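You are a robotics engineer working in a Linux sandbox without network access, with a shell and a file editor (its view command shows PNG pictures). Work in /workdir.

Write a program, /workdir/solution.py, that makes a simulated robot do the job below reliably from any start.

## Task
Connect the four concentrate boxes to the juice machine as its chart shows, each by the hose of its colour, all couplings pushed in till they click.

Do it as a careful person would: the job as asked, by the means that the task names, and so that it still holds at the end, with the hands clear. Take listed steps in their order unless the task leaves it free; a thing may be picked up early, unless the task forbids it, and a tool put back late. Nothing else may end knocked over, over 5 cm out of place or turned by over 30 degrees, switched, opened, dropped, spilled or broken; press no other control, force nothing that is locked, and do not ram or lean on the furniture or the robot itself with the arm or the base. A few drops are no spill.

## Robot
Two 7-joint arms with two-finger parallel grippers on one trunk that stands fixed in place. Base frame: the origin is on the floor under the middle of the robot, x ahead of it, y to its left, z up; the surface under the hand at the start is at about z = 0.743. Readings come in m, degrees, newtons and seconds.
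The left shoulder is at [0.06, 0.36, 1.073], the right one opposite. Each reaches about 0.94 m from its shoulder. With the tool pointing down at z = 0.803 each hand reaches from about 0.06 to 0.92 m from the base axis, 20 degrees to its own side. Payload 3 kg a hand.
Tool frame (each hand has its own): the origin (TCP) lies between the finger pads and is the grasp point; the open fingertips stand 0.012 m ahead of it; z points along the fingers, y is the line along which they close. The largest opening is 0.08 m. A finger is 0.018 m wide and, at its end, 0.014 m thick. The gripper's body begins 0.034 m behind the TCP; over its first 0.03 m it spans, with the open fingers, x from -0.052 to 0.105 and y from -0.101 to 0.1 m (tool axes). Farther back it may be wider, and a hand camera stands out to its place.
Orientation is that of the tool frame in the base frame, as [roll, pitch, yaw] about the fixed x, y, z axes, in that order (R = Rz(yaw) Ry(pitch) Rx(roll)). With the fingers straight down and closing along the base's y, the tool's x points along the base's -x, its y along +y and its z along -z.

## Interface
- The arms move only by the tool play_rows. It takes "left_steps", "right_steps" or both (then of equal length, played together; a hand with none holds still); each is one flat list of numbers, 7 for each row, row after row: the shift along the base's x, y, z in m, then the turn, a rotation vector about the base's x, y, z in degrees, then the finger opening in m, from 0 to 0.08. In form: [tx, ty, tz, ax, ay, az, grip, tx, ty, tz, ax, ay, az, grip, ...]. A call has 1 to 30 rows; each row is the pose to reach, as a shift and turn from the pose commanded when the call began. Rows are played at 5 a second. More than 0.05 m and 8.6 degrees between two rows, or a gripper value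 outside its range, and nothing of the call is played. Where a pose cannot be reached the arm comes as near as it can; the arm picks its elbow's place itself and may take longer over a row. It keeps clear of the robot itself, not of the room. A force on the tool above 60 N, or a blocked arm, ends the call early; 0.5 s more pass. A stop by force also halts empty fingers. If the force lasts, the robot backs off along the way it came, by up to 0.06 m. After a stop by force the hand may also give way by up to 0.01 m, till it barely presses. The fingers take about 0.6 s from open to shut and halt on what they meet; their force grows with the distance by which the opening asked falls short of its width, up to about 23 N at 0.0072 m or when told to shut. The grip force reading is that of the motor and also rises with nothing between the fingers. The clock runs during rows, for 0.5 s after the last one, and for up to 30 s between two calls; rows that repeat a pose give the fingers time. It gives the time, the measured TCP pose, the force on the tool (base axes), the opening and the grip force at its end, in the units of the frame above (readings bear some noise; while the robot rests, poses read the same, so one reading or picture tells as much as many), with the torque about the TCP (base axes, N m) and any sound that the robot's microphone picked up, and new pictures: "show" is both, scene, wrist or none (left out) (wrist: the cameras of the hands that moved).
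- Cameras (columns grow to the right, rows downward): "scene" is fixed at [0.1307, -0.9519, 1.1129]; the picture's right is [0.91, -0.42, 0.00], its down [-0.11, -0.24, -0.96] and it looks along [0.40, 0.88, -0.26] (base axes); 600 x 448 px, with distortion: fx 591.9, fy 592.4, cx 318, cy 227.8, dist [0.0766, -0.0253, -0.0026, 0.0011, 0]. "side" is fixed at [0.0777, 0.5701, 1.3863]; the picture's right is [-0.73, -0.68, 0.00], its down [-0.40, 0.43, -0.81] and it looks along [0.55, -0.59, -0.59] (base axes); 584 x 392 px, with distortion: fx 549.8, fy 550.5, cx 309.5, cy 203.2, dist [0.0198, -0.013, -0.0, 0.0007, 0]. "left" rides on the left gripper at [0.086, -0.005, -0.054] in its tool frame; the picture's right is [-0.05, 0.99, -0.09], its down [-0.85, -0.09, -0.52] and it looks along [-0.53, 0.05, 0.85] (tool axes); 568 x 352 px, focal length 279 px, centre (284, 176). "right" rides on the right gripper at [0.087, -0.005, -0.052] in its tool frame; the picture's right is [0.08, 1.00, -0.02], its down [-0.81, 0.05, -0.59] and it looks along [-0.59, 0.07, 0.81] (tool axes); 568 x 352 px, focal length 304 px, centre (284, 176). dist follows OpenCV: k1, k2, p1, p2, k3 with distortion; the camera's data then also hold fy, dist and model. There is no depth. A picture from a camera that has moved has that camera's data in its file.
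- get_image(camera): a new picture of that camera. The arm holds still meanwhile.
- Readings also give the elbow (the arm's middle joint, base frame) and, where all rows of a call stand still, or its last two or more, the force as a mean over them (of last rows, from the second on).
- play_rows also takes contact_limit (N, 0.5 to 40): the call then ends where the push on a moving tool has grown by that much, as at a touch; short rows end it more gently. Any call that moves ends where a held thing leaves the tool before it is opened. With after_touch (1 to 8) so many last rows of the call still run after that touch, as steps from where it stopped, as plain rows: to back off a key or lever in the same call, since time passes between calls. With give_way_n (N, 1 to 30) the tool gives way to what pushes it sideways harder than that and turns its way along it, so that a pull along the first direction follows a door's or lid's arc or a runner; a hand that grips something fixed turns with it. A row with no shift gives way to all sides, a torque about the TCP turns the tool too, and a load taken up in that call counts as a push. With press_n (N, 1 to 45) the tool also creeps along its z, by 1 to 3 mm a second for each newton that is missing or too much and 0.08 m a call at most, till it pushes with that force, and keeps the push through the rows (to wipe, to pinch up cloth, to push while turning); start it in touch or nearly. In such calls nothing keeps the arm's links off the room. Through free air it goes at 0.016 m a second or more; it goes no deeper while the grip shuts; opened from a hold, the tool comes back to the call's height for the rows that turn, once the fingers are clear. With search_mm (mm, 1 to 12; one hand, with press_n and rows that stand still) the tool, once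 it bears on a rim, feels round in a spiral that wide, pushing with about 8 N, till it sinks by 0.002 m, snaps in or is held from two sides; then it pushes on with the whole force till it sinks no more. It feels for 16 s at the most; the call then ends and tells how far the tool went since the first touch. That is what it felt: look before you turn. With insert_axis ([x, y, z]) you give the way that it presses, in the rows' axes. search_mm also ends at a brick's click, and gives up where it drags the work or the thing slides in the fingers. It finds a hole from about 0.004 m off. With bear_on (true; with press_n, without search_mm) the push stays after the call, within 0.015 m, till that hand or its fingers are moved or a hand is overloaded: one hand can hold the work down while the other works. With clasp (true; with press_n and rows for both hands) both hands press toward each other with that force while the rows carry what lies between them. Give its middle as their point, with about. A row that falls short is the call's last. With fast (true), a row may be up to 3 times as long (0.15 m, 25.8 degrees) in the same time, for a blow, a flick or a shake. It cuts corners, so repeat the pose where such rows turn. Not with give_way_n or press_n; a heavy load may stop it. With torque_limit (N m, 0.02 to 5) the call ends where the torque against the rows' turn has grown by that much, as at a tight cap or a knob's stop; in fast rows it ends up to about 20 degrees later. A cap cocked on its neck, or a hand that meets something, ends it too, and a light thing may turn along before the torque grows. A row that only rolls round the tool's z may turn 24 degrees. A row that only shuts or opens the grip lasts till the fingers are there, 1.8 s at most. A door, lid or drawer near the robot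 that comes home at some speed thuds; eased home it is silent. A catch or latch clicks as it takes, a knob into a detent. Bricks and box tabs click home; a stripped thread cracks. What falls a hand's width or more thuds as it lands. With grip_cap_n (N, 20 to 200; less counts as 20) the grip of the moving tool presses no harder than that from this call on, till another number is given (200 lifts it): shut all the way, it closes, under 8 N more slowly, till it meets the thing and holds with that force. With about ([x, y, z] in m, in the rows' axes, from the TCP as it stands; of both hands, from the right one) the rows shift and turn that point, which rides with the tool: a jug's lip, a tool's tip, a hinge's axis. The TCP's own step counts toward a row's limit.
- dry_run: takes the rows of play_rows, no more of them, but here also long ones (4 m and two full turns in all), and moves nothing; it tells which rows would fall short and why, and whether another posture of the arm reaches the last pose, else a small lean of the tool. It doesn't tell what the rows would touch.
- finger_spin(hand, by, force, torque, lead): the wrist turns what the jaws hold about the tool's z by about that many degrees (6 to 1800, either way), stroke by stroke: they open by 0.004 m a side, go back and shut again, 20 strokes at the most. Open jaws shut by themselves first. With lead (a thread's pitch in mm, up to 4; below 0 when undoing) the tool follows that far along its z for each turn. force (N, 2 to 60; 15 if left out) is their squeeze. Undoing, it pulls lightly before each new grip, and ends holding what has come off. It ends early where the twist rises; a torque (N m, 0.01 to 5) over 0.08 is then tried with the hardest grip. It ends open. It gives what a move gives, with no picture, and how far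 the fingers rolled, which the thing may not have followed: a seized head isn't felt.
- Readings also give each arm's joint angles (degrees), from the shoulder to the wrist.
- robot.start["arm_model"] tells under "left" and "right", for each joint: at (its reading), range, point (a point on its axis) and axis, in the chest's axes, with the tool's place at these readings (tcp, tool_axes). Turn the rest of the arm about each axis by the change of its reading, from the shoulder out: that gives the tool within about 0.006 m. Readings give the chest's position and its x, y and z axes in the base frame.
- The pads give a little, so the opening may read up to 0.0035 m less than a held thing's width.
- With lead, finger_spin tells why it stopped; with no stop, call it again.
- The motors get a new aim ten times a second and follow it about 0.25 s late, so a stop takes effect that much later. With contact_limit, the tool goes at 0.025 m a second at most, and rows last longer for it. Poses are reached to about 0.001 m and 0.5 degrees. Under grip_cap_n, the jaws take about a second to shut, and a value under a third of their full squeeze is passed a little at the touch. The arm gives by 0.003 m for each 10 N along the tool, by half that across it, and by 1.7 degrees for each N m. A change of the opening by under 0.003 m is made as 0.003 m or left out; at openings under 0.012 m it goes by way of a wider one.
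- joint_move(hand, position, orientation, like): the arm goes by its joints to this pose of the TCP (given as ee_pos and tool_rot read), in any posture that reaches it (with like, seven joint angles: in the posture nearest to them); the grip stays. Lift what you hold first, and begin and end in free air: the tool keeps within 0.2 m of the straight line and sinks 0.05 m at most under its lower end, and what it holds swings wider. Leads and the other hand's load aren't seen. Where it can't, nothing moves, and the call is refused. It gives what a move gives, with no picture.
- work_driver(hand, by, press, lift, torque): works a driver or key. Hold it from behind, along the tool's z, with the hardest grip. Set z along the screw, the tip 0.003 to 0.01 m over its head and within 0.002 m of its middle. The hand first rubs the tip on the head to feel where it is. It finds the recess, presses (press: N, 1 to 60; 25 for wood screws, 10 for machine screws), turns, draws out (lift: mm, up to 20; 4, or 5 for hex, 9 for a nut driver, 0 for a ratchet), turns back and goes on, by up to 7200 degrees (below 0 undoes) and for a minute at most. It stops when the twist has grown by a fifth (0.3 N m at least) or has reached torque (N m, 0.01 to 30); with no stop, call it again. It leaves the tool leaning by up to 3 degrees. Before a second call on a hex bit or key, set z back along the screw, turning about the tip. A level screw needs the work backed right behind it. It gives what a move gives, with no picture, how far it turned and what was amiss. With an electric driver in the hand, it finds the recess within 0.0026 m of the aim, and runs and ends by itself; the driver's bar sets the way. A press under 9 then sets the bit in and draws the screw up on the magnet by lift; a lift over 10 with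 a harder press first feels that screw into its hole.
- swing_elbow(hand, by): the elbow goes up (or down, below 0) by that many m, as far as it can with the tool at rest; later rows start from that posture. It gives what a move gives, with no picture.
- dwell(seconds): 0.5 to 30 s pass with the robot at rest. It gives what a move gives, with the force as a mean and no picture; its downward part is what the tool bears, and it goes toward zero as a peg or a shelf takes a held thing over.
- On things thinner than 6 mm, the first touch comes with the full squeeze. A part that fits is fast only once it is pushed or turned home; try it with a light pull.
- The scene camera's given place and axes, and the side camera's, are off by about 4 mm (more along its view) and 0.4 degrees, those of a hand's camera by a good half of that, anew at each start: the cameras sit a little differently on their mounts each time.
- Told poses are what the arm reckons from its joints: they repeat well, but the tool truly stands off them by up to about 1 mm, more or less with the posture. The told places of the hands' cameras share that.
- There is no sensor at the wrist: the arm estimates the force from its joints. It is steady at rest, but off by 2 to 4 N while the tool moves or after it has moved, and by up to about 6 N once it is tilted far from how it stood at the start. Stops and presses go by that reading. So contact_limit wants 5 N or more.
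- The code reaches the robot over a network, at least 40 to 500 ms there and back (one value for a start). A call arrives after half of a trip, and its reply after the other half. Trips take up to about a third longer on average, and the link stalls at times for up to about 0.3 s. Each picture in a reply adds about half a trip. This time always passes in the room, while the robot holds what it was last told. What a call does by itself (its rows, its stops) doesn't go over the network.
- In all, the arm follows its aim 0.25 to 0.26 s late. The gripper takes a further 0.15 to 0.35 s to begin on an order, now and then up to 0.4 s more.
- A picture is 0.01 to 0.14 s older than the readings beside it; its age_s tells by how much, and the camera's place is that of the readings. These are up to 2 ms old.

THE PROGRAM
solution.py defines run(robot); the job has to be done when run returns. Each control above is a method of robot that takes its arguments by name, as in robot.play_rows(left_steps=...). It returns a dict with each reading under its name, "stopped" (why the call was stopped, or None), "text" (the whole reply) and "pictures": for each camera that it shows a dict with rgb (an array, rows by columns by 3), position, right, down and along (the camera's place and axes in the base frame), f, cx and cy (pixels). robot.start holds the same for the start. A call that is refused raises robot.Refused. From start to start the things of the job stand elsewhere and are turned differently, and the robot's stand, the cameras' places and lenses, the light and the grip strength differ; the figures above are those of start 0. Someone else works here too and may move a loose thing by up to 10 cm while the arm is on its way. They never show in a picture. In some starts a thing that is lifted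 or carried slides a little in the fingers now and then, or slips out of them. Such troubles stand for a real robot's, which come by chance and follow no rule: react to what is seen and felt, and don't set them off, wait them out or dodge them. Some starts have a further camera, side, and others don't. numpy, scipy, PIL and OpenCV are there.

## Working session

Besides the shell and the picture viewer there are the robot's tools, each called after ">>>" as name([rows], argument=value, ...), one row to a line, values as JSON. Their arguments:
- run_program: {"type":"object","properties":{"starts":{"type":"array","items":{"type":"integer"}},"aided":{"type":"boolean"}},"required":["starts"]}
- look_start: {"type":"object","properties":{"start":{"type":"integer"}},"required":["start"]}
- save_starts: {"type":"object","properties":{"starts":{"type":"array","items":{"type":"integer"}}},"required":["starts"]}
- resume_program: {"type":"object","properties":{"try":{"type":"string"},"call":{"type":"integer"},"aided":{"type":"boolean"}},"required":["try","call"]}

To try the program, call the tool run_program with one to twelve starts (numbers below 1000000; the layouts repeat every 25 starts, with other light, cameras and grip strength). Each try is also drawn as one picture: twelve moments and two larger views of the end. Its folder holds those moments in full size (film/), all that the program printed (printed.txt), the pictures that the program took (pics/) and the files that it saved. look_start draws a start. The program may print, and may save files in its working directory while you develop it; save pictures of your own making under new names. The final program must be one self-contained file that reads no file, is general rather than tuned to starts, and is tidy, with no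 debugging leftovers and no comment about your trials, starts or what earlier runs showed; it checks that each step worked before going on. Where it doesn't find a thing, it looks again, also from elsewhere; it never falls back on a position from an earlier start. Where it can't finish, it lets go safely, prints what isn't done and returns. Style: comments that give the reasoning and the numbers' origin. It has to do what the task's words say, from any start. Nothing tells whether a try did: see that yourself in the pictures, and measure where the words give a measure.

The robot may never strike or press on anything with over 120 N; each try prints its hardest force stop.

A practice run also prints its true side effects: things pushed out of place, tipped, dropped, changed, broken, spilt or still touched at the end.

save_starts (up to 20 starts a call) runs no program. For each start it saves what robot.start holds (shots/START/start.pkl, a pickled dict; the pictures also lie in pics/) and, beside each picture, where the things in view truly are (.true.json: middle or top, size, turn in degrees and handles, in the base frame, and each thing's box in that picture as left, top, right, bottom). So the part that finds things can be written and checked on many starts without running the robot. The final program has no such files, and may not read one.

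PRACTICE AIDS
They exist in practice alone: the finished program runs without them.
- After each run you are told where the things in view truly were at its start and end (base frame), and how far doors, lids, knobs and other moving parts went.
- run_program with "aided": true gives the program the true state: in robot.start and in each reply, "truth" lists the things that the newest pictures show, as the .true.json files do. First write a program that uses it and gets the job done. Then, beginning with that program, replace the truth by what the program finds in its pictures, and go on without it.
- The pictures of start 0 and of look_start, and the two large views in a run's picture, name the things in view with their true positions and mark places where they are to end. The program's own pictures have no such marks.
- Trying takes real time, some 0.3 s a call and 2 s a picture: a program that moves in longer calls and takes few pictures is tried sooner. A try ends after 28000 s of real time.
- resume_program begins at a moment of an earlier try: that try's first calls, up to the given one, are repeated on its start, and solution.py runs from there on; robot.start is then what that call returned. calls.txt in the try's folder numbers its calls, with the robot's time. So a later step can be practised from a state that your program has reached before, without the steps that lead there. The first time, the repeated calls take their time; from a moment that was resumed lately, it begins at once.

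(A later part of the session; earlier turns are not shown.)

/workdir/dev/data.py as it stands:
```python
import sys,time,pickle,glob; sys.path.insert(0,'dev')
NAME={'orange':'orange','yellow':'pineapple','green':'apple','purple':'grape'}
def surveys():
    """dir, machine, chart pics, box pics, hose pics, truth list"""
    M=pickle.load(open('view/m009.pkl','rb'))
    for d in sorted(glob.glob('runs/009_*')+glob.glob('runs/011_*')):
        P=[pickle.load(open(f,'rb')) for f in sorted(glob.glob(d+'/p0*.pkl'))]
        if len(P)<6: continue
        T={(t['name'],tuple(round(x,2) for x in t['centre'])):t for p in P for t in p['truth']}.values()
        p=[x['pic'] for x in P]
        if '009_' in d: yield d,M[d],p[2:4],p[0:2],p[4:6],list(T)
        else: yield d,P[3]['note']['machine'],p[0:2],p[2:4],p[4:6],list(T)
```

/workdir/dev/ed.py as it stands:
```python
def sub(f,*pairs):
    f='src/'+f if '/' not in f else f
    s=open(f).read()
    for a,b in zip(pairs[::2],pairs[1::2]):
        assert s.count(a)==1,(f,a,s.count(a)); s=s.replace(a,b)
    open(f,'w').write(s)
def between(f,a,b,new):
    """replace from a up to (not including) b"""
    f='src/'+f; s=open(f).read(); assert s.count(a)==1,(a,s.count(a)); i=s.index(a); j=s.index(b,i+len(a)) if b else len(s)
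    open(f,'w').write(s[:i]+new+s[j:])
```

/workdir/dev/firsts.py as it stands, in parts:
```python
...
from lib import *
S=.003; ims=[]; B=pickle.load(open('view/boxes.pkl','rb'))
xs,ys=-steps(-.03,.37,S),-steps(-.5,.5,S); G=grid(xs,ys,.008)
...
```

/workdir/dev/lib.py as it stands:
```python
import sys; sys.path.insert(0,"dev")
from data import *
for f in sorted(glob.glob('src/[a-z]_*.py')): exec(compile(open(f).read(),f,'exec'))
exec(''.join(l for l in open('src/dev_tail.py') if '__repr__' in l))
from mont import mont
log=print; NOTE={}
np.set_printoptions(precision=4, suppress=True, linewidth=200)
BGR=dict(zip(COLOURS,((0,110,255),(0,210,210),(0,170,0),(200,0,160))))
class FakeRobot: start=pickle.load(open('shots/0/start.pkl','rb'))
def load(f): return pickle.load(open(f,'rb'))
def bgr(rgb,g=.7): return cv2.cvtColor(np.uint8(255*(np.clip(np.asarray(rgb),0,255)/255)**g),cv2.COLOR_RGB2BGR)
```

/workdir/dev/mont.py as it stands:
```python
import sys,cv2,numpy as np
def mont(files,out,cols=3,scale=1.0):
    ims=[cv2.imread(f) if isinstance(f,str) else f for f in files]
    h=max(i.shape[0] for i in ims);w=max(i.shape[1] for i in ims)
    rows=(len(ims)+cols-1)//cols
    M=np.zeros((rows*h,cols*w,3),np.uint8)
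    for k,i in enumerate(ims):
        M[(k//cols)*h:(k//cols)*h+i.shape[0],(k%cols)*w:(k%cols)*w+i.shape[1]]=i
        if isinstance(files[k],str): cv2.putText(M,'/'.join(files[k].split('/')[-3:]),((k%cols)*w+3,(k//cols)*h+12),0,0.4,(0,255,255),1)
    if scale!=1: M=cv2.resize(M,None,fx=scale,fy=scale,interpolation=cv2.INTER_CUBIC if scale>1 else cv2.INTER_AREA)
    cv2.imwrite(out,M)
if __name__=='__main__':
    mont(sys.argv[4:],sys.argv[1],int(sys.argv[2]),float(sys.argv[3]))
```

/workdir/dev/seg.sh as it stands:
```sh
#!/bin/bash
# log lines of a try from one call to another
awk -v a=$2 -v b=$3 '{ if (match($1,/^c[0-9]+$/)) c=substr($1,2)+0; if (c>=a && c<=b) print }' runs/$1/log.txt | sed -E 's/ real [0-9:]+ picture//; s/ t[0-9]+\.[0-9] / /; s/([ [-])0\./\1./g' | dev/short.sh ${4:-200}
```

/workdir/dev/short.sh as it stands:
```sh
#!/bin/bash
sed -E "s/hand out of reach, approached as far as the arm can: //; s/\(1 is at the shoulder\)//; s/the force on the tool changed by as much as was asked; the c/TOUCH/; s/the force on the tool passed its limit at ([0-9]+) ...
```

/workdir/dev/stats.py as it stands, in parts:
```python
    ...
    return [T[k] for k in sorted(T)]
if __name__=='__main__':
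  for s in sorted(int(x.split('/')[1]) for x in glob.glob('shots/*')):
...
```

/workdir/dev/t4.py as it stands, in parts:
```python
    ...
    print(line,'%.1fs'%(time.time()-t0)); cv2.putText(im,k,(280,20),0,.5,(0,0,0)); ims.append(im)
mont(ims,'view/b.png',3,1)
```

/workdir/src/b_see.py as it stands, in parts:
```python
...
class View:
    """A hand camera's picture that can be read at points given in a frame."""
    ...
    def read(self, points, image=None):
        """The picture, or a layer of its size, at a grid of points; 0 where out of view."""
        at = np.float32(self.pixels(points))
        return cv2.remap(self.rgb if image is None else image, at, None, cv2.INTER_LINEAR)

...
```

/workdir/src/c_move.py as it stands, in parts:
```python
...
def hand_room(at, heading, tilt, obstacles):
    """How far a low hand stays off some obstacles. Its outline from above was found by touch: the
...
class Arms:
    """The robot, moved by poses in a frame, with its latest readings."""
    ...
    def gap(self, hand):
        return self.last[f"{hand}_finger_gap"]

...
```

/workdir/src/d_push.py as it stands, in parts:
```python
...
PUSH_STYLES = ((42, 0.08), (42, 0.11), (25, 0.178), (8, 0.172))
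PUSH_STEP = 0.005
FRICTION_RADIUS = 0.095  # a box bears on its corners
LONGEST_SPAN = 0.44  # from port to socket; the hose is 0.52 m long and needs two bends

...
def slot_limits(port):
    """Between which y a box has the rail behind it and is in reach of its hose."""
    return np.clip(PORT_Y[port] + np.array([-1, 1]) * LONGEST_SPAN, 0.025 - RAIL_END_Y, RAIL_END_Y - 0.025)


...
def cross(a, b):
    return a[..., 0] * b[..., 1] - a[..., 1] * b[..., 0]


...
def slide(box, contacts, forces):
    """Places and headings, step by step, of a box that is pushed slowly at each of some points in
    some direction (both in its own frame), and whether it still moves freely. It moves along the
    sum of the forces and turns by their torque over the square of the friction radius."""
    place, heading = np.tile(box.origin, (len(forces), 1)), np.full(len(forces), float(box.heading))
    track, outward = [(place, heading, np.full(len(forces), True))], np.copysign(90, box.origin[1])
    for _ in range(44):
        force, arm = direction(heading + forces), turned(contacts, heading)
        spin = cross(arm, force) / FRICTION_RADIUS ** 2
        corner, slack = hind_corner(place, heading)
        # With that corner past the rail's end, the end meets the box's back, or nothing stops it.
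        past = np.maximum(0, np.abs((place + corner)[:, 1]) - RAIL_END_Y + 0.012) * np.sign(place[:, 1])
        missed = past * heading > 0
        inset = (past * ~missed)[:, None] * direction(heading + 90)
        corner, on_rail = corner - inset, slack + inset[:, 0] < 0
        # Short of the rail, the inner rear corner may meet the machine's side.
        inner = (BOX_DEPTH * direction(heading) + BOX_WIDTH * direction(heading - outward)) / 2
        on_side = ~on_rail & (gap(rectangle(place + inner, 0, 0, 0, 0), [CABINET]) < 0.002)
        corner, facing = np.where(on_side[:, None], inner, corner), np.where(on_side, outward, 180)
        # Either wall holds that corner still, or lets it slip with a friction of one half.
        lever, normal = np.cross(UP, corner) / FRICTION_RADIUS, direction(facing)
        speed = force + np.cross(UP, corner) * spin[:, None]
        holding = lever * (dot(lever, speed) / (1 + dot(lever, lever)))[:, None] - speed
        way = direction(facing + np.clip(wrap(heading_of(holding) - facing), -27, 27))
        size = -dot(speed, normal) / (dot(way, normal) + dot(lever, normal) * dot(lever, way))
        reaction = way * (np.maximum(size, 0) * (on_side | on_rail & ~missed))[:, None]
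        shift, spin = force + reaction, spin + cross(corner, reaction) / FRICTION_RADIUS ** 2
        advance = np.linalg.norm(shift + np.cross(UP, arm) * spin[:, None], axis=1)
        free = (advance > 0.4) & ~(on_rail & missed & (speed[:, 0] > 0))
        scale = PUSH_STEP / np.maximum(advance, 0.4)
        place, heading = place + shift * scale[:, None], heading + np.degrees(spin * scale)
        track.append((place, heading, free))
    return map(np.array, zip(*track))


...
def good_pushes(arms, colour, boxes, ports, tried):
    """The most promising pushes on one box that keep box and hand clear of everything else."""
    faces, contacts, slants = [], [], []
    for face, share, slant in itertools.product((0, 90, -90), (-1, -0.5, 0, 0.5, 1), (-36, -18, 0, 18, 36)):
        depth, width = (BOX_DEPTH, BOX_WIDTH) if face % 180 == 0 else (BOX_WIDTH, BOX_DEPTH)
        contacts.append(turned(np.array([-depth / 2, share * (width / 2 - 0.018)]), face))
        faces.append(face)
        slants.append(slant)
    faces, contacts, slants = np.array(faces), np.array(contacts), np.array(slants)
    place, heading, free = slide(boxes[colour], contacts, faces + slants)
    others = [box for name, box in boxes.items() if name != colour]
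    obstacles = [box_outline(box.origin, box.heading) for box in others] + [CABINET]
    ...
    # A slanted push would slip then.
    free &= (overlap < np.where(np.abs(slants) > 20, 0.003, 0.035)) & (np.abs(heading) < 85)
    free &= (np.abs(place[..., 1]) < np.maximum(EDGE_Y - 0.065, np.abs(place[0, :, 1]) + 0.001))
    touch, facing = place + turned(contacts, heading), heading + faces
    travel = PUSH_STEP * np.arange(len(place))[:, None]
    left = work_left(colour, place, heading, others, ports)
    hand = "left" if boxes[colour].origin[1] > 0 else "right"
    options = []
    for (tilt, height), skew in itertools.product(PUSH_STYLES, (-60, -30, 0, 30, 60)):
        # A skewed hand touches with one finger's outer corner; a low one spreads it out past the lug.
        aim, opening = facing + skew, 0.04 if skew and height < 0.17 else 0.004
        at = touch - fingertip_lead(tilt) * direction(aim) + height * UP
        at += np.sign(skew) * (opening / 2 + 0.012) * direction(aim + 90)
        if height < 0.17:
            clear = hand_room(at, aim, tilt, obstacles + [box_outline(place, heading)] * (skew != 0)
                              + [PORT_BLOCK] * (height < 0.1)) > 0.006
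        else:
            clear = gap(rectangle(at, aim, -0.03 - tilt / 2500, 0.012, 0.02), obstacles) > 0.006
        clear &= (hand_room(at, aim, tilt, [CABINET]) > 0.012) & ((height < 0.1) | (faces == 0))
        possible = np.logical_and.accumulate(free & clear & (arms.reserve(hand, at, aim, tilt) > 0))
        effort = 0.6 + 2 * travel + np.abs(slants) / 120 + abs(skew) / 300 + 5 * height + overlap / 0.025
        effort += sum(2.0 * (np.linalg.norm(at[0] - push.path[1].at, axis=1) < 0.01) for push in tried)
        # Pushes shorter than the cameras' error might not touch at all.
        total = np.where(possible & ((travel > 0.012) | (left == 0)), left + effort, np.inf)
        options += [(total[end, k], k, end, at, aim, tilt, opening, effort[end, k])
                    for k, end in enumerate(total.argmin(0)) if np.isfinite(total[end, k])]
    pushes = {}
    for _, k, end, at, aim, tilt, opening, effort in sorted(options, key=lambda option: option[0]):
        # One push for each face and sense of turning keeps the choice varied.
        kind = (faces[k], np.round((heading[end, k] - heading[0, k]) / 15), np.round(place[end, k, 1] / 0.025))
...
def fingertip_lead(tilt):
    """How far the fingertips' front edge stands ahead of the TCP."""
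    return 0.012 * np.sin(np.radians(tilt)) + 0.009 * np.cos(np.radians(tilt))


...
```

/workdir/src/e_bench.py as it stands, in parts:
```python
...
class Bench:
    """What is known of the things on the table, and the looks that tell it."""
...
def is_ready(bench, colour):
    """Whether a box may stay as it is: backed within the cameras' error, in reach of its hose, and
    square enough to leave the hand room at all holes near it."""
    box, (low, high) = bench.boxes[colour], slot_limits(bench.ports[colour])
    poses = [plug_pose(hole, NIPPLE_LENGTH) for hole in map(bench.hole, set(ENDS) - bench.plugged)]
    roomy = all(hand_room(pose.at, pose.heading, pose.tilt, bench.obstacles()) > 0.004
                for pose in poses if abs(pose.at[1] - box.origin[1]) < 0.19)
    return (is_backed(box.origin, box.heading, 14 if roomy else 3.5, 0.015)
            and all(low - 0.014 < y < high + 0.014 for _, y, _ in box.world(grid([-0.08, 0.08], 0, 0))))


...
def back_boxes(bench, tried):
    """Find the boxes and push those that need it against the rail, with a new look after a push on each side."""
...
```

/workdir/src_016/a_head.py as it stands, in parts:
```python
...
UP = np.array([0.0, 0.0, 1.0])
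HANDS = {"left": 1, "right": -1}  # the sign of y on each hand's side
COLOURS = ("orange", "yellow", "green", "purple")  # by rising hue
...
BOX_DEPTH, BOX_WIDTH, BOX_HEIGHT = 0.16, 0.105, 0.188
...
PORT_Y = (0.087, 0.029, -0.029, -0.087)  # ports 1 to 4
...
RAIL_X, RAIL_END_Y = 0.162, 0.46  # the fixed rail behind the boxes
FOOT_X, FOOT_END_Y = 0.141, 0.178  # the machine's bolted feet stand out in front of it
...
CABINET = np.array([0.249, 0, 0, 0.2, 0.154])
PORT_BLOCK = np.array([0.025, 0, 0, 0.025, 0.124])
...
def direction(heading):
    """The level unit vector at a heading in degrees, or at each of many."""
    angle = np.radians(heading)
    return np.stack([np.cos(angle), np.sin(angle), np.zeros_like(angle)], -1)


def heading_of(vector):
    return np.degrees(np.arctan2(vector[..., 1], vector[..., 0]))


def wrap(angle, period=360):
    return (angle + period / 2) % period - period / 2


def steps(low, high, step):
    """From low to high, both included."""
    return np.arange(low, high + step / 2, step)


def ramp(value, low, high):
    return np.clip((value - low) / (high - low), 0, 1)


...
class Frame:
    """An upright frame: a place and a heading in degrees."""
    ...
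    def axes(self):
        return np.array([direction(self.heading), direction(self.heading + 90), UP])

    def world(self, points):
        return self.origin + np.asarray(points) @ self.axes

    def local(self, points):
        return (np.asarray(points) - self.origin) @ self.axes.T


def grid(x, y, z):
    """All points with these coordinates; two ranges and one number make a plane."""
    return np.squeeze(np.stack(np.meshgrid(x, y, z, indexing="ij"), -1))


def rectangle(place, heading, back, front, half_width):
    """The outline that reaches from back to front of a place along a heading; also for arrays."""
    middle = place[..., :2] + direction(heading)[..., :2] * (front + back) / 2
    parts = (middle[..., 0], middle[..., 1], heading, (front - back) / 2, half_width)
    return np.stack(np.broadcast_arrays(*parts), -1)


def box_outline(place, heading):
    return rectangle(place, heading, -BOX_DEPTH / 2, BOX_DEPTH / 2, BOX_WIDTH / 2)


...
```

View /workdir/view/a.png

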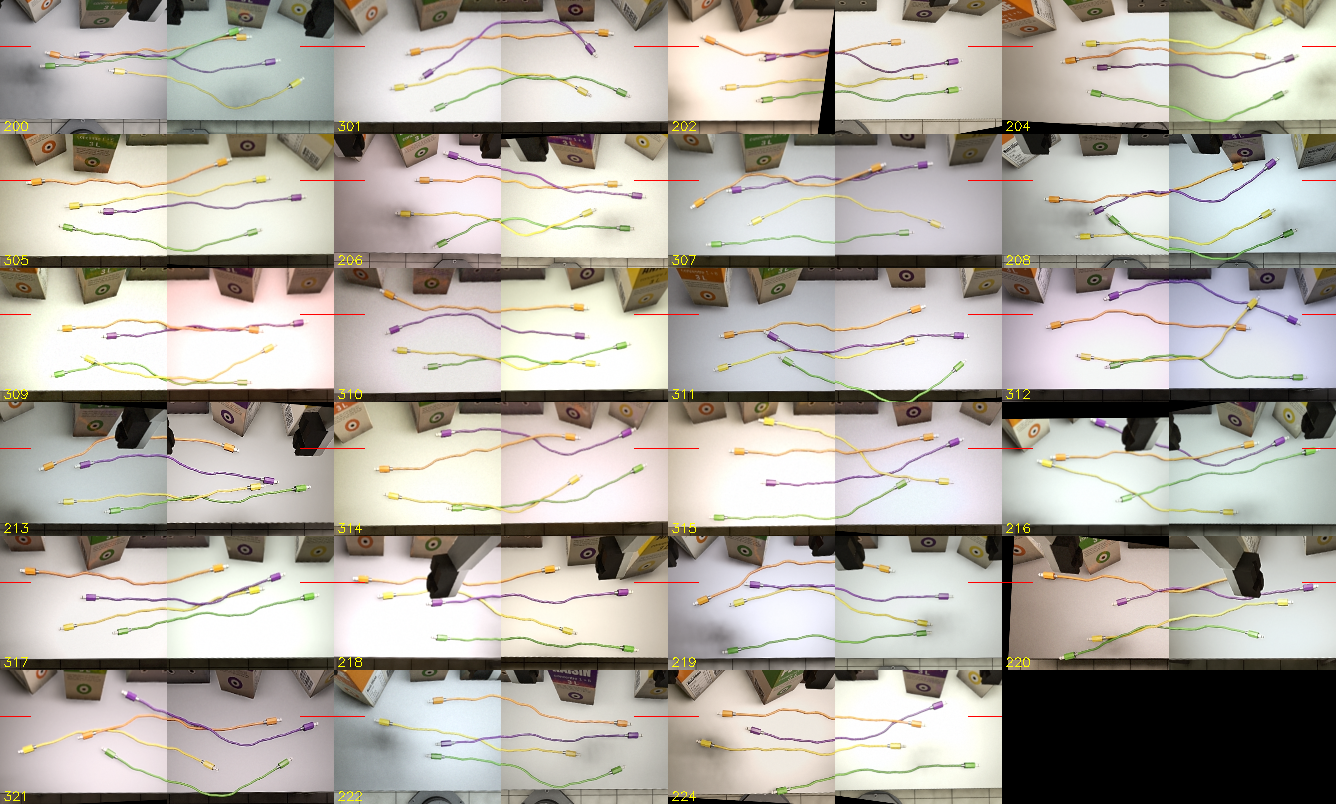

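```bash
cd /workdir && grep -h -B2 -A1 'passed its limit' runs/021_start310/log.txt | sed -E 's/([ [-])0\./\1./g' | dev/short.sh 130 | head -24; grep -E '^(plan|boxes)' runs/021_start310/log.txt | head -4; for s in 200:173:174 219:113:115 208:483:484; do IFS=: read a b c <<<$s; dev/seg.sh 019_start$a $b $c 140; done
cat runs/019*/log.txt | grep filled | awk '{b=int($3*20)/20; if(b<.35)n[$2" "b]++; t++} END{for(k in n)print k,n[k]; print t}' | sort | tr '\n' ';'; echo; cat runs/019*/log.txt | grep -E '^closer' | grep -oE "\['0\.[0-9]" | sort | uniq -c | tr '\n' ' '; grep -E '^couplings (yellow|orange)' runs/019_start219/log.txt | tail -8;  dev/seg.sh 019_start301 74 79 200
```

```text
 c17 t38.0 l [-.2693 .514 .4655] -0 -0 -0 F [-.7,-.6,-1.4] g .0399 J -34 -21 85 -5 
 c18 t44.8 r [-.056 -.2337 .1105] 16 42 0 F [-.6,.0,-1.1] g .0038 J 11 4 -27 -10 {cl11} 
 c19 t48.2 r [-.0395 -.1843 .1148] 3 42 -0 F [-5.8,2.0,-2.4] g .0038 J -6 36 -22 -12 {cl27} OVER124
 c20 t49.6 r [-.0395 -.1839 .115 ] 2 42 0 F [-6.0,2.6,-2.1] g .0034 J -6 36 -23 -12 {cl21} TOUCH 
--
 c27 t64.0 l [-.2701 .514 .4653] -0 0 -0 F [.4,-2.3,-1.6] g .0802 J -34 -20 85 -5 
 c28 t72.0 r [-.0447 -.2366 .0803] 11 42 -0 F [.9,-.1,.0] g .0038 J 0 3 -30 -1 {cl11} 
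 c29 t74.5 r [-.0359 -.2159 .0794] 7 41 -0 F [-5.3,2.0,.7] g .0038 J -4 13 -26 -1 {cl27} OVER223
 c30 t75.9 r [-.0366 -.2149 .0784] 5 41 -0 F [1.5,1.3,-2.2] g .0038 J -6 17 -26 0 {cl22} TOUCH 
--
 c77 t218.7 r [-.0341 -.0315 .0573] 2 28 -1 F [-25.9,.6,-3.0] g .0171 J -22 -2 6 40 MISS .007 {pr32,gw2} ['heard: snap']
X B 0 0 4.4 ((7.9),True) 14.9 OK [-2.5 .8] 2 28
 c78 t220.8 r [-.0347 -.0319 .058 ] 1 30 1 F [4.3,4.8,-5.4] g .0171 J -24 -2 3 41 OVER68 
 c79 real 11:34:00 picture p020_right
boxes 0.90 h79 0.061 0.394 -11 | 0.47 h93 -0.015 0.299 -12 | 0.89 h135 0.037 0.212 -1 | 0.91 h324 0.061 -0.236 16 | 0.92 h102 -0.008 -0.398 15
plan green z11* n7 > 0.061 0.220 0
plan purple z11 n11 > 0.063 -0.216 2 ; yellow z17 n23 > 0.084 -0.377 2
boxes 0.90 h79 0.061 0.393 -11 | 0.48 h92 -0.009 0.300 -9 | 0.88 h137 0.050 0.215 1 | 0.92 h323 0.068 -0.232 11 | 0.92 h102 -0.008 -0.398 15
 c173 l [-.126 .429 .0381] -96 5 -0 F [-1.3,-1.0,.4] g .0169 J 8 4 19 -93 {cl11} 
 c174 l [-.1261 .4292 .0139] -96 5 0 F [.3,-.6,1.0] g .0169 J 8 4 16 -94 {cl7} OVER60 
 c113 l [-.0196 .383 .0419] 0 39 -1 F [-13.7,2.5,-2.0] g .018 J 8 9 -19 -13 MISS .010 
 c114 l [-.0198 .3829 .0419] 0 39 -1 F [-.2,.6,.4] g .026 J 8 9 -19 -13 
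 c115 l [-.02 .3827 .042 ] 1 39 -1 F [-.9,.7,1.6] g .026 J 8 9 -19 -13 OVER60 
 c483 r [-.2193 -.3256 .0153] -48 30 -0 F [.2,-.6,2.9] g .0173 J -53 -35 -10 106 
 c484 r [-.0811 -.2737 .1 ] -53 0 -0 F [.1,-1.4,.7] g .0173 J -5 4 35 57 {cl11} OVER60 
plug yellow/box NONE
773;green 0.15 6;green 0.2 6;green 0.25 2;orange 0.15 1;orange 0.2 2;orange 0.25 6;orange 0.3 4;purple 0 1;purple 0.1 1;purple 0.15 7;purple 0.2 8;yellow 0 1;yellow 0.05 1;yellow 0.1 2;yellow 0.15 3;yellow 0.2 9;yellow 0.25 5;
      2 ['0.6       8 ['0.7      62 ['0.8     111 ['0.9 couplings orange []
couplings yellow ['0.57 -0.130 -0.028 0']
couplings orange []
couplings yellow ['0.57 0.046 -0.010 0']
couplings orange []
couplings yellow []
couplings orange ['0.56 -0.190 -0.044 0']
couplings yellow ['0.57 -0.246 -0.046 0', '0.57 -0.128 -0.034 0']
 c74 l [-.1142 .2535 .0149] 41 30 0 F [.5,.2,1.0] g .0591 J -34 -23 8 93 {cl7} 
 c75 l [-.1142 .2537 .0149] 41 30 0 F [.5,.2,1.0] g .0173 J -34 -23 8 93 
 c76 l [-.0864 .0823 .045 ] 23 -0 0 F [1.4,1.1,.3] g .0173 J 6 -6 42 55 {cl11} 
 c77 l [-.0587 .0935 .0413] 23 30 -0 F [-1.4,-.6,1.4] g .0173 J -21 -27 19 83 {cl11} ['heard: thud']
 c78 l [-.0592 .0946 .0151] 23 30 0 F [-1.1,-1.0,-.9] g .0173 J -21 -27 18 84 {cl7} ['heard: thud,thud']
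 c79 l [-.0592 .0945 .0149] 23 30 0 F [-1.6,-.7,-.7] g .0589 J -21 -27 18 83 
```

```bash
cd /workdir && cat > dev/a.py <<'E'
from lib import *
ims=[]
for d in sorted(glob.glob('runs/019*')):
    for f in sorted(glob.glob(d+'/p*.pkl'))[4:6]:
        p=load(f); s=1 if 'left' in f else -1; v=View(p['pic'],Frame(*p['note']['machine']))
        G=grid(RAIL_X,s*steps(.36,.62,.001),-steps(-.08,.03,.001)).transpose(1,0,2)
        im=np.ascontiguousarray(bgr(v.read(G),.6)); cv2.line(im,(100,85),(100,110),(0,0,255)); ims.append(im)
for d in sorted(glob.glob('runs/019*')):
    fs=sorted(glob.glob(d+'/p*.pkl'))
    for h,s in HANDS.items():
        P=[load(f) for f in fs[-8:] if h in f]; p=max(P,key=lambda p:p['pic']['position'][2]); v=View(p['pic'],Frame(*p['note']['machine']))
        G=grid(RAIL_X,s*steps(.36,.62,.001),-steps(-.08,.03,.001)).transpose(1,0,2)
mont(ims,'view/a.png',6,.8)
E
python dev/a.py; ls runs/019_start315 | grep -v pkl; ls runs/019_start315/film | head -20
```

```text
calls.txt
film
film.png
log.txt
pics
printed.txt
solution.py
00_0s.png
01_41s.png
02_73s.png
03_113s.png
04_147s.png
05_183s.png
06_238s.png
07_308s.png
08_387s.png
09_511s.png
10_657s.png
11_778s.png
```

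View /workdir/view/a.png

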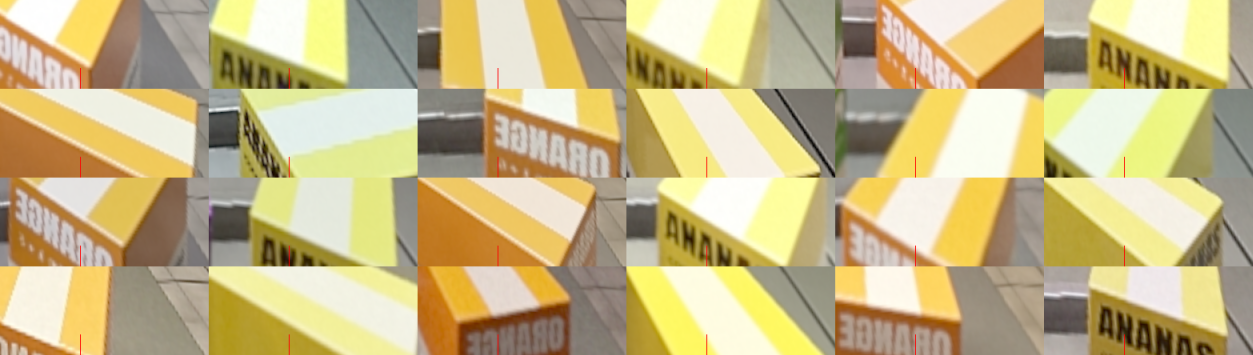

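```bash
cd /workdir && cp -r src src_019 && python - <<'E'
import sys; sys.path.insert(0,'dev')
from ed import *
sub('d_push.py',
'''PUSH_STEP = 0.005
''','''# The hand is always turned off the face's normal, so that one finger touches, with its corner. That
# holds by friction up to a slant of about 40 degrees; two fingers flat on a face chatter and skid.
PUSH_SKEWS, PUSH_SLANTS = (-60, -35, -18, 18, 35, 60), (-30, -15, 0, 15, 30)
PUSH_STEP = 0.005
''',
'LONGEST_SPAN = 0.44 ','LONGEST_SPAN = 0.465 ',
'''    """Between which y a box has the rail behind it and is in reach of its hose."""
    return np.clip(PORT_Y[port] + np.array([-1, 1]) * LONGEST_SPAN, 0.025 - RAIL_END_Y, RAIL_END_Y - 0.025)
''','''    """Between which y a box is in reach of its hose and has at least 2 cm of rail behind it."""
    outmost = RAIL_END_Y + BOX_WIDTH / 2 - 0.02
    return np.clip(PORT_Y[port] + np.array([-1, 1]) * LONGEST_SPAN, -outmost, outmost)
''',
'with a friction of one half.','with a friction of 0.7 (35 degrees).','-27, 27))','-35, 35))',
'''        free = (advance > 0.4) & ~(on_rail & missed & (speed[:, 0] > 0))
''','''        # A corner beside the rail's end has to come forward, or it hooks behind it.
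        free = (advance > 0.4) & ~(missed & (slack < 0.007) & (speed[:, 0] > -0.3))
''',
'(-36, -18, 0, 18, 36)','PUSH_SLANTS','(-60, -30, 0, 30, 60)','PUSH_SKEWS',
'''        # A skewed hand touches with one finger's outer corner; a low one spreads it out past the lug.
        aim, opening = facing + skew, 0.04 if skew and height < 0.17 else 0.004
''','''        aim, opening = facing + skew, 0.04 if height < 0.17 else 0.004  # spread out past the lug
''',
'''            clear = hand_room(at, aim, tilt, obstacles + [box_outline(place, heading)] * (skew != 0)
                              + [PORT_BLOCK] * (height < 0.1)) > 0.006
''','''            clear = hand_room(at, aim, tilt, obstacles + [box_outline(place, heading)] + [PORT_BLOCK] * (height < 0.1)) > 0.005
''',
'''        effort += sum(2.0''','''        # A box that turns less than foreseen mustn't come to lie flat on the fingers.
        effort += ramp(np.sign(skew) * (heading[0] - heading), abs(skew) - 15, abs(skew))
        effort += ramp(np.abs(place[..., 1]), RAIL_END_Y - 0.02, RAIL_END_Y + 0.04)
        effort += sum(2.0''')
sub('e_bench.py','''            and all(low - 0.014 < y < high + 0.014 for''','''            and all(low - 0.008 < y < high + 0.008 for''')
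E
cat > dev/t10.py <<'E'
# closed-loop pushing on random layouts with a perturbed model of the truth
from lib import *
from scipy.optimize import minimize
B=pickle.load(open('view/boxes.pkl','rb')); K=list(B); ports=dict(zip(COLOURS,(1,2,3,0))); log=lambda *a:None
C=np.array([[i*.08,j*.0525,0] for i,j in((1,1),(1,-1),(-1,-1),(-1,1))])
def contacts(b,obs):
    out=[]
    for o in obs:
        f=Frame(np.array([*o[:2],0]),o[2])
        for P,fr,h,sg in((b.world(C),f,o[3:],1),(f.world(np.sign(C)*[*o[3:],0]),b,C[0,:2],-1)):
            for p in P:
                l=fr.local(p)[:2]; d=np.abs(l)-h; k=d.argmax()
                if d[k]<0: out.append((p,sg*np.sign(l[k])*fr.axes[k],-d[k]))
    return out
def execute(push,b,obs,R,mu,muf,W):
    # quasi-static steps: least dissipation, with the finger's corner sticking up to its friction
    b=Frame(b.origin.copy(),b.heading); P=push.path
    sk=np.sign(wrap(P[1].heading-heading_of(P[1].at-P[0].at)))
    tips=[(p.at+fingertip_lead(p.tilt)*direction(p.heading)-sk*(push.opening/2+.012)*direction(p.heading+90))*[1,1,0] for p in P]
    tips=np.vstack([np.linspace(a,c,int(np.linalg.norm(c-a)/.0015)+2)[1:] for a,c in zip(tips,tips[1:])]); last=tips[0]
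    for t in tips:
        l=b.local(t)[:2]; d=np.abs(l)-C[0,:2]; k=d.argmax(); dt=t-last; last=t
        if d[k]>0: continue
        cs=[(t,-np.sign(l[k])*b.axes[k],-d[k],muf,dt)]+[(p,n,0,mu,0*dt) for p,n,_ in contacts(b,obs)]
        J=[[np.array([u[0],u[1],cross(p-b.origin,u)/R]) for u in(n,np.cross(UP,n))] for p,n,*_ in cs]; lam=np.zeros((len(cs),2)); v=np.zeros(3)
        for it in range(60 if len(cs)>1 else 8):
            for i,(p,n,dep,m,vel) in enumerate(cs):
                for j,tg in((0,dep),(1,vel[1]*n[0]-vel[0]*n[1])):
                    new=lam[i,j]+(tg-J[i][j]@v)/(J[i][j]@J[i][j]); new=max(new,0) if j==0 else min(max(new,-m*lam[i,0]),m*lam[i,0])
                    v+=J[i][j]*(new-lam[i,j]); lam[i,j]=new
        if W*np.linalg.norm(lam[0])/np.linalg.norm(v)>26: break
        b=Frame(b.origin+[v[0],v[1],0],b.heading+np.degrees(v[2]/R))
    return b
WALL=[CABINET,PORT_BLOCK,np.array([RAIL_X+.02,0,0,.02,RAIL_END_Y]),np.array([FOOT_X+.02,0,0,.02,FOOT_END_Y])]
def layout(i):
    r=np.random.default_rng(i); m,bs=B[K[i%len(K)]]
    if i<2*len(K): return m,{c:Frame(b[0].copy(),b[1]) for c,b in bs.items()},r
    bx={}
    for o,n,s in(('orange','green',1),('yellow','purple',-1)):
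        while 1:
            bx[o]=Frame(np.array([r.uniform(-.02,.07),s*r.uniform(.385,.48),0]),np.clip(r.normal(0,33),-80,80)); bx[n]=Frame(np.array([r.uniform(0,.07),s*r.uniform(.2,.28),0]),r.normal(0,25))
            ol=[box_outline(bx[c].origin,bx[c].heading) for c in(o,n)]
            if gap(ol[0],WALL+ol[1:])>.002 and gap(ol[1],WALL)>.002: break
    return m,bx,r
def trial(i):
    m,true,r=layout(i); b=Bench(Arms(FakeRobot)); b.arms.frame=Frame(*m); b.ports=ports; tried=[]
    par=r.uniform(.085,.1),r.uniform(.45,.9),r.uniform(.6,1.1),r.uniform(9,17); bias=r.normal(0,.002,3)*[1,1,0]
    im=np.full((170,600,3),255,np.uint8); px=lambda p:(int(300-p[1]*480),int(100-p[0]*480))
    def draw(b,c,t=1): cv2.polylines(im,[np.array([px(q) for q in b.world(C)])],True,c,t)
    cv2.line(im,px((.162,.46)),px((.162,-.46)),(0,0,0)); cv2.rectangle(im,px((.049,.154)),px((.3,-.154)),(0,0,0)); cv2.putText(im,'%d %s'%(i,K[i%len(K)]),(260,20),0,.5,(0,0,0))
    for c in true: draw(true[c],BGR[c],2)
    def see(): b.boxes={c:Frame(t.origin+bias+r.normal(0,.0007,3)*[1,1,0],t.heading+r.normal(0,.7)) for c,t in true.items()}
    def push(_,p):
        true[p.colour]=execute(p,true[p.colour],WALL+[box_outline(t.origin,t.heading) for c,t in true.items() if c!=p.colour],*par)
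        draw(true[p.colour],BGR[p.colour]); cv2.polylines(im,[np.array([px(q.at) for q in p.path])],False,(255,0,0)); cv2.putText(im,str(len(tried)+1),px(p.path[0].at),0,.4,(0,0,0))
    b.locate_boxes=see; globals()['do_push']=push; back_boxes(b,tried)
    bad=['%s %.3f %.3f %d'%(c,*true[c].origin[:2],true[c].heading) for c in true if not is_ready(b,c)]
    return i,len(tried),bad,im
if __name__=='__main__':
    from multiprocessing import Pool
    ids=range(*map(int,sys.argv[1].split(':'))) if ':' in sys.argv[1] else list(map(int,sys.argv[1:]))
    res=Pool(2).map(trial,ids,1); print('pushes',np.mean([n for _,n,*_ in res]),'failed',sum(bool(r[2]) for r in res),'of',len(res))
    for i,n,bad,im in res:
        if bad or n>10: print(i,K[i%len(K)],n,bad)
    ims=[r[3] for r in res if r[2] or r[1]>10][:12]
    if ims: mont(ims,'view/b.png',2,1)
E
time python dev/t10.py 0:46
```

```text
plan orange z8* n23 > 0.082 0.480 1 ; green z8* n17 > 0.083 0.275 2
plan yellow z8* n6 > 0.083 -0.414 -2 ; purple z8* n9 > 0.080 -0.278 -2
plan orange z8* n17 > 0.077 0.419 -0
plan yellow z11* n25 > 0.083 -0.460 -1 ; purple z8* n17 > 0.082 -0.252 -1
plan orange z8* n41 > -0.066 0.335 0 ; orange z17 n31 > 0.079 0.335 0
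plan yellow z8* n27 > 0.070 -0.414 -45 ; yellow z8* n30 > 0.083 -0.485 -1 ; purple z8* n9 > 0.058 -0.225 1
plan green z8* n16 > 0.080 0.233 1
plan purple z17 n25 > 0.084 -0.270 -2 ; yellow z17 n16 > 0.081 -0.392 -1
plan green z8* n28 > 0.082 0.289 2 ; orange z8* n13 > 0.082 0.453 2
plan purple z8* n14 > 0.082 -0.244 -1
plan orange z8* n42 > -0.046 0.326 15 ; orange z17 n35 > 0.084 0.380 2 ; green z11* n23 > 0.082 0.245 2
plan yellow z8* n12 > 0.064 -0.429 -29 ; yellow z8* n20 > 0.082 -0.473 -1 ; purple z11* n11 > 0.076 -0.280 -1
plan orange z11* n6 > 0.079 0.411 -1 ; green z11* n21 > 0.084 0.252 1
plan yellow z8* n13 > 0.076 -0.376 1
plan green z8* n17 > 0.080 0.230 1 ; orange z11* n13 > 0.080 0.407 0
plan yellow z8* n10 > 0.084 -0.403 1 ; purple z17 n16 > 0.080 -0.238 -2
plan orange z11* n21 > 0.085 0.378 -1 ; green z8* n9 > 0.080 0.251 2
plan yellow z17 n18 > 0.083 -0.418 1 ; purple z8* n8 > 0.081 -0.292 0
plan orange z8* n11 > 0.081 0.406 2 ; green z17 n14 > 0.083 0.275 1
plan yellow z8* n18 > 0.081 -0.491 -2 ; purple z8* n7 > 0.067 -0.219 2
plan orange z8* n29 > 0.084 0.487 2 ; green z8* n12 > 0.079 0.241 0
plan yellow z8* n25 > 0.081 -0.370 2 ; purple z17 n14 > 0.081 -0.250 -2
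plan orange z8* n23 > 0.081 0.479 1 ; green z8* n18 > 0.085 0.273 1
plan yellow z8* n6 > 0.084 -0.412 -1 ; purple z8* n11 > 0.083 -0.286 -2
plan orange z8* n41 > -0.061 0.336 -0 ; orange z17 n30 > 0.079 0.335 -0
plan yellow z8* n26 > 0.070 -0.416 -45 ; yellow z8* n30 > 0.082 -0.487 -1 ; purple z8* n8 > 0.058 -0.225 2
plan green z8* n18 > 0.085 0.239 1
plan purple z17 n25 > 0.083 -0.267 -1 ; yellow z17 n16 > 0.080 -0.388 0
plan green z8* n13 > 0.061 0.222 -2
plan yellow z8* n24 > 0.082 -0.495 -1 ; purple z8* n5 > 0.080 -0.279 0
plan orange z8* n29 > 0.077 0.317 1 ; green z8* n9 > 0.060 0.213 -1
plan yellow z8* n21 > 0.084 -0.453 -1 ; purple z8* n13 > 0.078 -0.246 2
plan green z17 n22 > 0.081 0.310 1 ; orange z11* n22 > 0.052 0.533 32 ; orange z8* n25 > 0.040 0.430 14 ; orange z8* n14 > 0.082 0.444 1
plan purple z8* n21 > 0.081 -0.300 -1 ; yellow z8* n9 > 0.060 -0.436 -23 ; yellow z8* n17 > 0.083 -0.471 -2
plan green z17 n29 > 0.064 0.210 -1 ; orange z8* n24 > 0.023 0.363 20 ; orange z8* n19 > 0.082 0.386 1
plan yellow z8* n35 > 0.083 -0.485 -2 ; purple z8* n22 > 0.083 -0.263 -1
plan green z8* n6 > 0.063 0.212 -2 ; orange z8* n7 > 0.081 0.400 -1
plan yellow z17 n23 > 0.085 -0.372 1 ; purple z8* n13 > 0.080 -0.245 -2
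plan green z8* n14 > 0.059 0.219 -1 ; orange z8* n21 > 0.068 0.365 27 ; orange z8* n18 > 0.081 0.404 2
plan yellow z8* n24 > 0.082 -0.494 -2 ; purple z8* n6 > 0.079 -0.280 -1
plan orange z17 n26 > 0.081 0.345 -1
plan purple z8* n17 > 0.083 -0.231 -1 ; yellow z8* n14 > 0.086 -0.443 1
plan orange z8* n30 > 0.080 0.494 1 ; green z8* n13 > 0.066 0.228 1
plan yellow z17 n28 > 0.081 -0.334 1
plan orange z8* n22 > 0.084 0.426 1 ; green z8* n13 > 0.055 0.222 2
plan purple z8* n9 > 0.081 -0.236 -0 ; yellow z8* n38 > 0.081 -0.326 3 ; yellow z8* n3 > 0.083 -0.323 2
plan green z8* n6 > 0.056 0.211 1
plan purple z11* n11 > 0.063 -0.218 1 ; yellow z17 n23 > 0.083 -0.376 1
plan green z17 n17 > 0.062 0.225 2 ; orange z8* n22 > 0.081 0.344 -1
plan yellow z8* n14 > 0.082 -0.417 2
plan orange z8* n22 > 0.023 0.402 1 ; green z8* n19 > 0.082 0.254 2 ; orange z8* n16 > 0.082 0.380 -0
plan yellow z8* n21 > 0.085 -0.447 -1 ; purple z17 n15 > 0.082 -0.268 -1
plan green z8* n16 > 0.075 0.227 2
plan purple z8* n11 > 0.077 -0.248 2 ; yellow z8* n11 > 0.080 -0.438 1
plan orange z8* n29 > 0.077 0.312 1 ; green z8* n8 > 0.059 0.208 2
plan yellow z8* n20 > 0.082 -0.456 -2 ; purple z8* n13 > 0.079 -0.251 2
plan orange z8* n20 > 0.083 0.416 1
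plan yellow z11* n26 > 0.084 -0.461 -1 ; purple z8* n18 > 0.083 -0.254 -1
plan green z8* n23 > 0.081 0.322 1 ; orange z11* n22 > 0.055 0.534 32 ; orange z8* n23 > 0.046 0.440 16 ; orange z8* n14 > 0.081 0.458 1
plan purple z8* n20 > 0.080 -0.299 -2 ; yellow z8* n8 > 0.062 -0.439 -25 ; yellow z8* n18 > 0.084 -0.479 -1
plan green z17 n29 > 0.064 0.210 -1 ; orange z8* n23 > 0.023 0.366 20 ; orange z8* n19 > 0.081 0.390 2
plan yellow z8* n36 > 0.083 -0.491 -2 ; purple z8* n20 > 0.083 -0.255 -2
plan green z8* n5 > 0.059 0.221 -1 ; orange z8* n6 > 0.076 0.408 -1
plan purple z8* n9 > 0.060 -0.228 1 ; yellow z17 n22 > 0.081 -0.365 2
plan green z17 n24 > 0.083 0.258 1 ; orange z8* n14 > 0.083 0.450 2
plan purple z8* n14 > 0.083 -0.242 -1
plan orange z17 n27 > 0.083 0.346 -1
plan purple z8* n18 > 0.084 -0.229 -1 ; yellow z8* n14 > 0.083 -0.439 2
plan green z11* n25 > 0.082 0.251 1 ; orange z8* n30 > -0.030 0.359 -3 ; orange z17 n28 > 0.082 0.398 1
plan yellow z8* n12 > 0.067 -0.429 -29 ; yellow z8* n20 > 0.084 -0.472 -2 ; purple z11* n11 > 0.077 -0.279 -2
plan orange z8* n30 > 0.081 0.497 1 ; green z8* n15 > 0.076 0.229 1
plan yellow z17 n32 > 0.081 -0.309 2
plan orange z8* n22 > 0.083 0.425 1 ; green z8* n14 > 0.059 0.220 2
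plan purple z8* n10 > 0.084 -0.236 0 ; yellow z8* n41 > 0.081 -0.317 2
plan green z11* n17 > 0.078 0.239 2
plan yellow z8* n13 > 0.080 -0.378 0
plan green z8* n17 > 0.080 0.231 -0 ; orange z8* n15 > 0.085 0.402 -2
plan purple z17 n16 > 0.078 -0.234 -1 ; yellow z8* n9 > 0.080 -0.394 2
plan green z8* n7 > 0.056 0.220 1
plan purple z11* n12 > 0.064 -0.215 1 ; yellow z17 n24 > 0.082 -0.373 1
plan green z17 n17 > 0.061 0.224 1 ; orange z8* n21 > 0.084 0.346 -1
plan yellow z8* n13 > 0.077 -0.424 -2
plan green z11* n10 > 0.081 0.243 2 ; orange z17 n17 > 0.077 0.402 -0
plan yellow z17 n18 > 0.080 -0.421 1 ; purple z8* n9 > 0.078 -0.293 0
plan orange z8* n23 > 0.019 0.399 1 ; green z17 n17 > 0.081 0.238 2 ; orange z8* n17 > 0.083 0.375 -1
plan yellow z8* n22 > 0.084 -0.451 -1 ; purple z17 n15 > 0.083 -0.264 -1
plan orange z8* n12 > 0.081 0.410 2 ; green z17 n14 > 0.081 0.274 1
plan purple z8* n7 > 0.062 -0.214 2 ; yellow z8* n19 > 0.084 -0.489 -1
plan green z8* n17 > 0.080 0.229 2
plan purple z8* n11 > 0.083 -0.246 -2 ; yellow z8* n10 > 0.077 -0.435 0
plan orange z8* n30 > 0.085 0.493 0 ; green z8* n13 > 0.080 0.246 2
plan yellow z8* n25 > 0.081 -0.369 1 ; purple z8* n15 > 0.077 -0.260 -1multiprocessing.pool.RemoteTraceback: 
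"""
Traceback (most recent call last):
  File "/workdir/dev/t10.py", line 56, in trial
    b.locate_boxes=see; globals()['do_push']=push; back_boxes(b,tried)
                                                   ~~~~~~~~~~^^^^^^^^^
  File "src/e_bench.py", line 221, in back_boxes
    do_push(bench, plan[0])
    ~~~~~~~^^^^^^^^^^^^^^^^
  File "src/e_bench.py", line 192, in do_push
    if bench.descend(hand, path[0]):
       ~~~~~~~~~~~~~^^^^^^^^^^^^^^^
  File "src/e_bench.py", line 164, in descend
    return self.approach(hand, pose) and self.arms.feel(hand, way_out(pose)[0], pose)
           ~~~~~~~~~~~~~^^^^^^^^^^^^
  File "src/e_bench.py", line 161, in approach
    return self.arms.play({hand: way_out(pose)[:0:-1], other: [aside]})
           ~~~~~~~~~~~~~~^^^^^^^^^^^^^^^^^^^^^^^^^^^^^^^^^^^^^^^^^^^^^^
  File "src/c_move.py", line 126, in play
    self.last = self.robot.play_rows(**call, **options)
                ^^^^^^^^^^^^^^^^^^^^
AttributeError: type object 'FakeRobot' has no attribute 'play_rows'
"""

The above exception was the direct cause of the following exception:

Traceback (most recent call last):
  File "/workdir/dev/t10.py", line 62, in <module>
    res=Pool(2).map(trial,ids,1); print('pushes',np.mean([n for _,n,*_ in res]),'failed',sum(bool(r[2]) for r in res),'of',len(res))
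AttributeError: type object 'FakeRobot' has no attribute 'play_rows'

real	1m6.406s
user	2m2.998s
sys	0m1.318s
```

```bash
cd /workdir && sed -i "s/log=lambda \*a:None/import lib; lib.log=lambda *a:None/; s/globals()\['do_push'\]=push/lib.do_push=push/" dev/t10.py && (time timeout 570 python dev/t10.py 0:46) 2>&1 | tail -20
```

```text
17 311 11 ['green 0.054 0.213 9']
19 314 18 ['yellow 0.068 -0.412 -22']
22 321 13 ['yellow 0.067 -0.412 29']
23 200 19 ['yellow 0.069 -0.421 -20']
24 202 14 []
26 206 28 ['orange 0.067 0.444 27', 'yellow 0.068 -0.444 -23', 'green 0.067 0.290 25']
27 208 13 ['yellow 0.068 -0.415 -44']
28 213 4 ['orange 0.067 0.478 25']
29 216 21 ['yellow 0.067 -0.438 -28', 'green 0.072 0.257 -51']
31 219 17 ['orange 0.067 0.375 26']
34 224 13 ['yellow 0.067 -0.431 -25']
35 301 11 ['yellow 0.066 -0.371 38']
40 311 11 ['green 0.054 0.213 9']
42 314 21 ['yellow 0.068 -0.413 -22', 'purple 0.075 -0.251 -9']
43 315 28 ['orange 0.074 0.395 9', 'yellow 0.069 -0.456 -22', 'green 0.072 0.252 14']
45 321 14 ['yellow 0.067 -0.414 29']

real	2m53.274s
user	5m36.329s
sys	0m2.164s
```

```bash
cd /workdir && python - <<'E'
import sys; sys.path.insert(0,'dev')
from ed import *
s=open('dev/t10.py').read(); i=s.index('def execute'); j=s.index('WALL=')
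s=s[:i]+'''def execute(push,b,obs,R,mu,muf,W):
    # quasi-static steps with a springy arm; the finger's corner sticks up to its friction
    b=Frame(b.origin.copy(),b.heading); P=push.path
    sk=np.sign(wrap(P[1].heading-heading_of(P[1].at-P[0].at))); face=round(wrap(heading_of(P[1].at-P[0].at)-b.heading)/90)*90
    tips=[(p.at+fingertip_lead(p.tilt)*direction(p.heading)-sk*(push.opening/2+.012)*direction(p.heading+90))*[1,1,0] for p in P]
    tips=np.vstack([np.linspace(a,c,int(np.linalg.norm(c-a)/.001)+2)[1:] for a,c in zip(tips,tips[1:])])
    D,H=(.08,.0525) if face%180==0 else(.0525,.08); u=None; off=np.zeros(3); stop=None; obs=[o for o in obs if gap(box_outline(b.origin,b.heading),[o])<.2]
    for t in tips:
        for it in range(12):
            f=Frame(b.origin,b.heading+face); l=f.local(t+off); dep=l[0]+D
            if dep<=0: u=None; F=np.zeros(3); break
            u=l[1] if u is None else min(max(u,l[1]-muf*dep),l[1]+muf*dep)
            if abs(u)>H: EV.append('off'); return b
            F=5000*np.array([dep,l[1]-u,0])@f.axes; a=f.world([-D,u,0]); v=np.array([F[0],F[1],cross(a-b.origin,F)/R])
            if np.linalg.norm(v)<W: break
            if it%2==0: cs=contacts(b,obs)
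            J=[[np.array([q[0],q[1],cross(p-b.origin,q)/R]) for q in(n,np.array([-n[1],n[0],0]))] for p,n,_ in cs]; lam=np.zeros((len(cs),2))
            for _ in range(12):
                for i in range(len(cs)):
                    for j in(0,1):
                        new=lam[i,j]-J[i][j]@v/(J[i][j]@J[i][j]); new=max(new,0) if j==0 else min(max(new,-mu*lam[i,0]),mu*lam[i,0])
                        v+=J[i][j]*(new-lam[i,j]); lam[i,j]=new
            if np.linalg.norm(v)<W: break
            v*=.0005/np.linalg.norm(v); b=Frame(b.origin+[v[0],v[1],0],b.heading+np.degrees(v[2]/R))
        if np.linalg.norm(F)>30:
            EV.append('stop')
            if stop is not None and np.linalg.norm(a-stop)<.003: break
            stop=a; off=a-t
    return b
EV=[]
'''+s[j:]
s=s.replace("return i,len(tried),bad,im","ev=EV.count('stop'),EV.count('off'); EV.clear(); return i,len(tried),bad,im,ev").replace("for i,n,bad,im in res:","print('stops, skids',np.mean([r[4] for r in res],0))\n    for i,n,bad,im,_ in res:")
open('dev/t10.py','w').write(s)
sub('d_push.py',
'''        # A corner beside the rail's end has to come forward, or it hooks behind it.
        free = (advance > 0.4) & ~(missed & (slack < 0.007) & (speed[:, 0] > -0.3))
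''','''        free = np.hypot(np.linalg.norm(shift, axis=1), spin * FRICTION_RADIUS) > 0.6
        # A corner beside the rail's end has to come forward, or it hooks behind it.
        free &= ~(missed & (slack < 0.007) & (speed[:, 0] > -0.3))
''',
'''and whether it still moves freely. It moves along the
    sum of the forces and turns by their torque over the square of the friction radius."""''','''and whether most of the push still moves it. It moves
    along the sum of the forces and turns by their torque over the square of the friction radius."""''')
E
(time timeout 570 python dev/t10.py 0:46) 2>&1 | tail -20
```

```text
pushes 4.565217391304348 failed 5 of 46
stops, skids [0.5435 0.    ]
5 213 3 ['orange 0.067 0.478 25']
6 216 13 ['green 0.070 0.255 -49']
26 206 6 ['orange 0.056 0.464 30']
28 213 3 ['orange 0.067 0.478 25']
29 216 13 ['green 0.074 0.266 -55']

real	2m53.317s
user	5m40.693s
sys	0m1.732s
```

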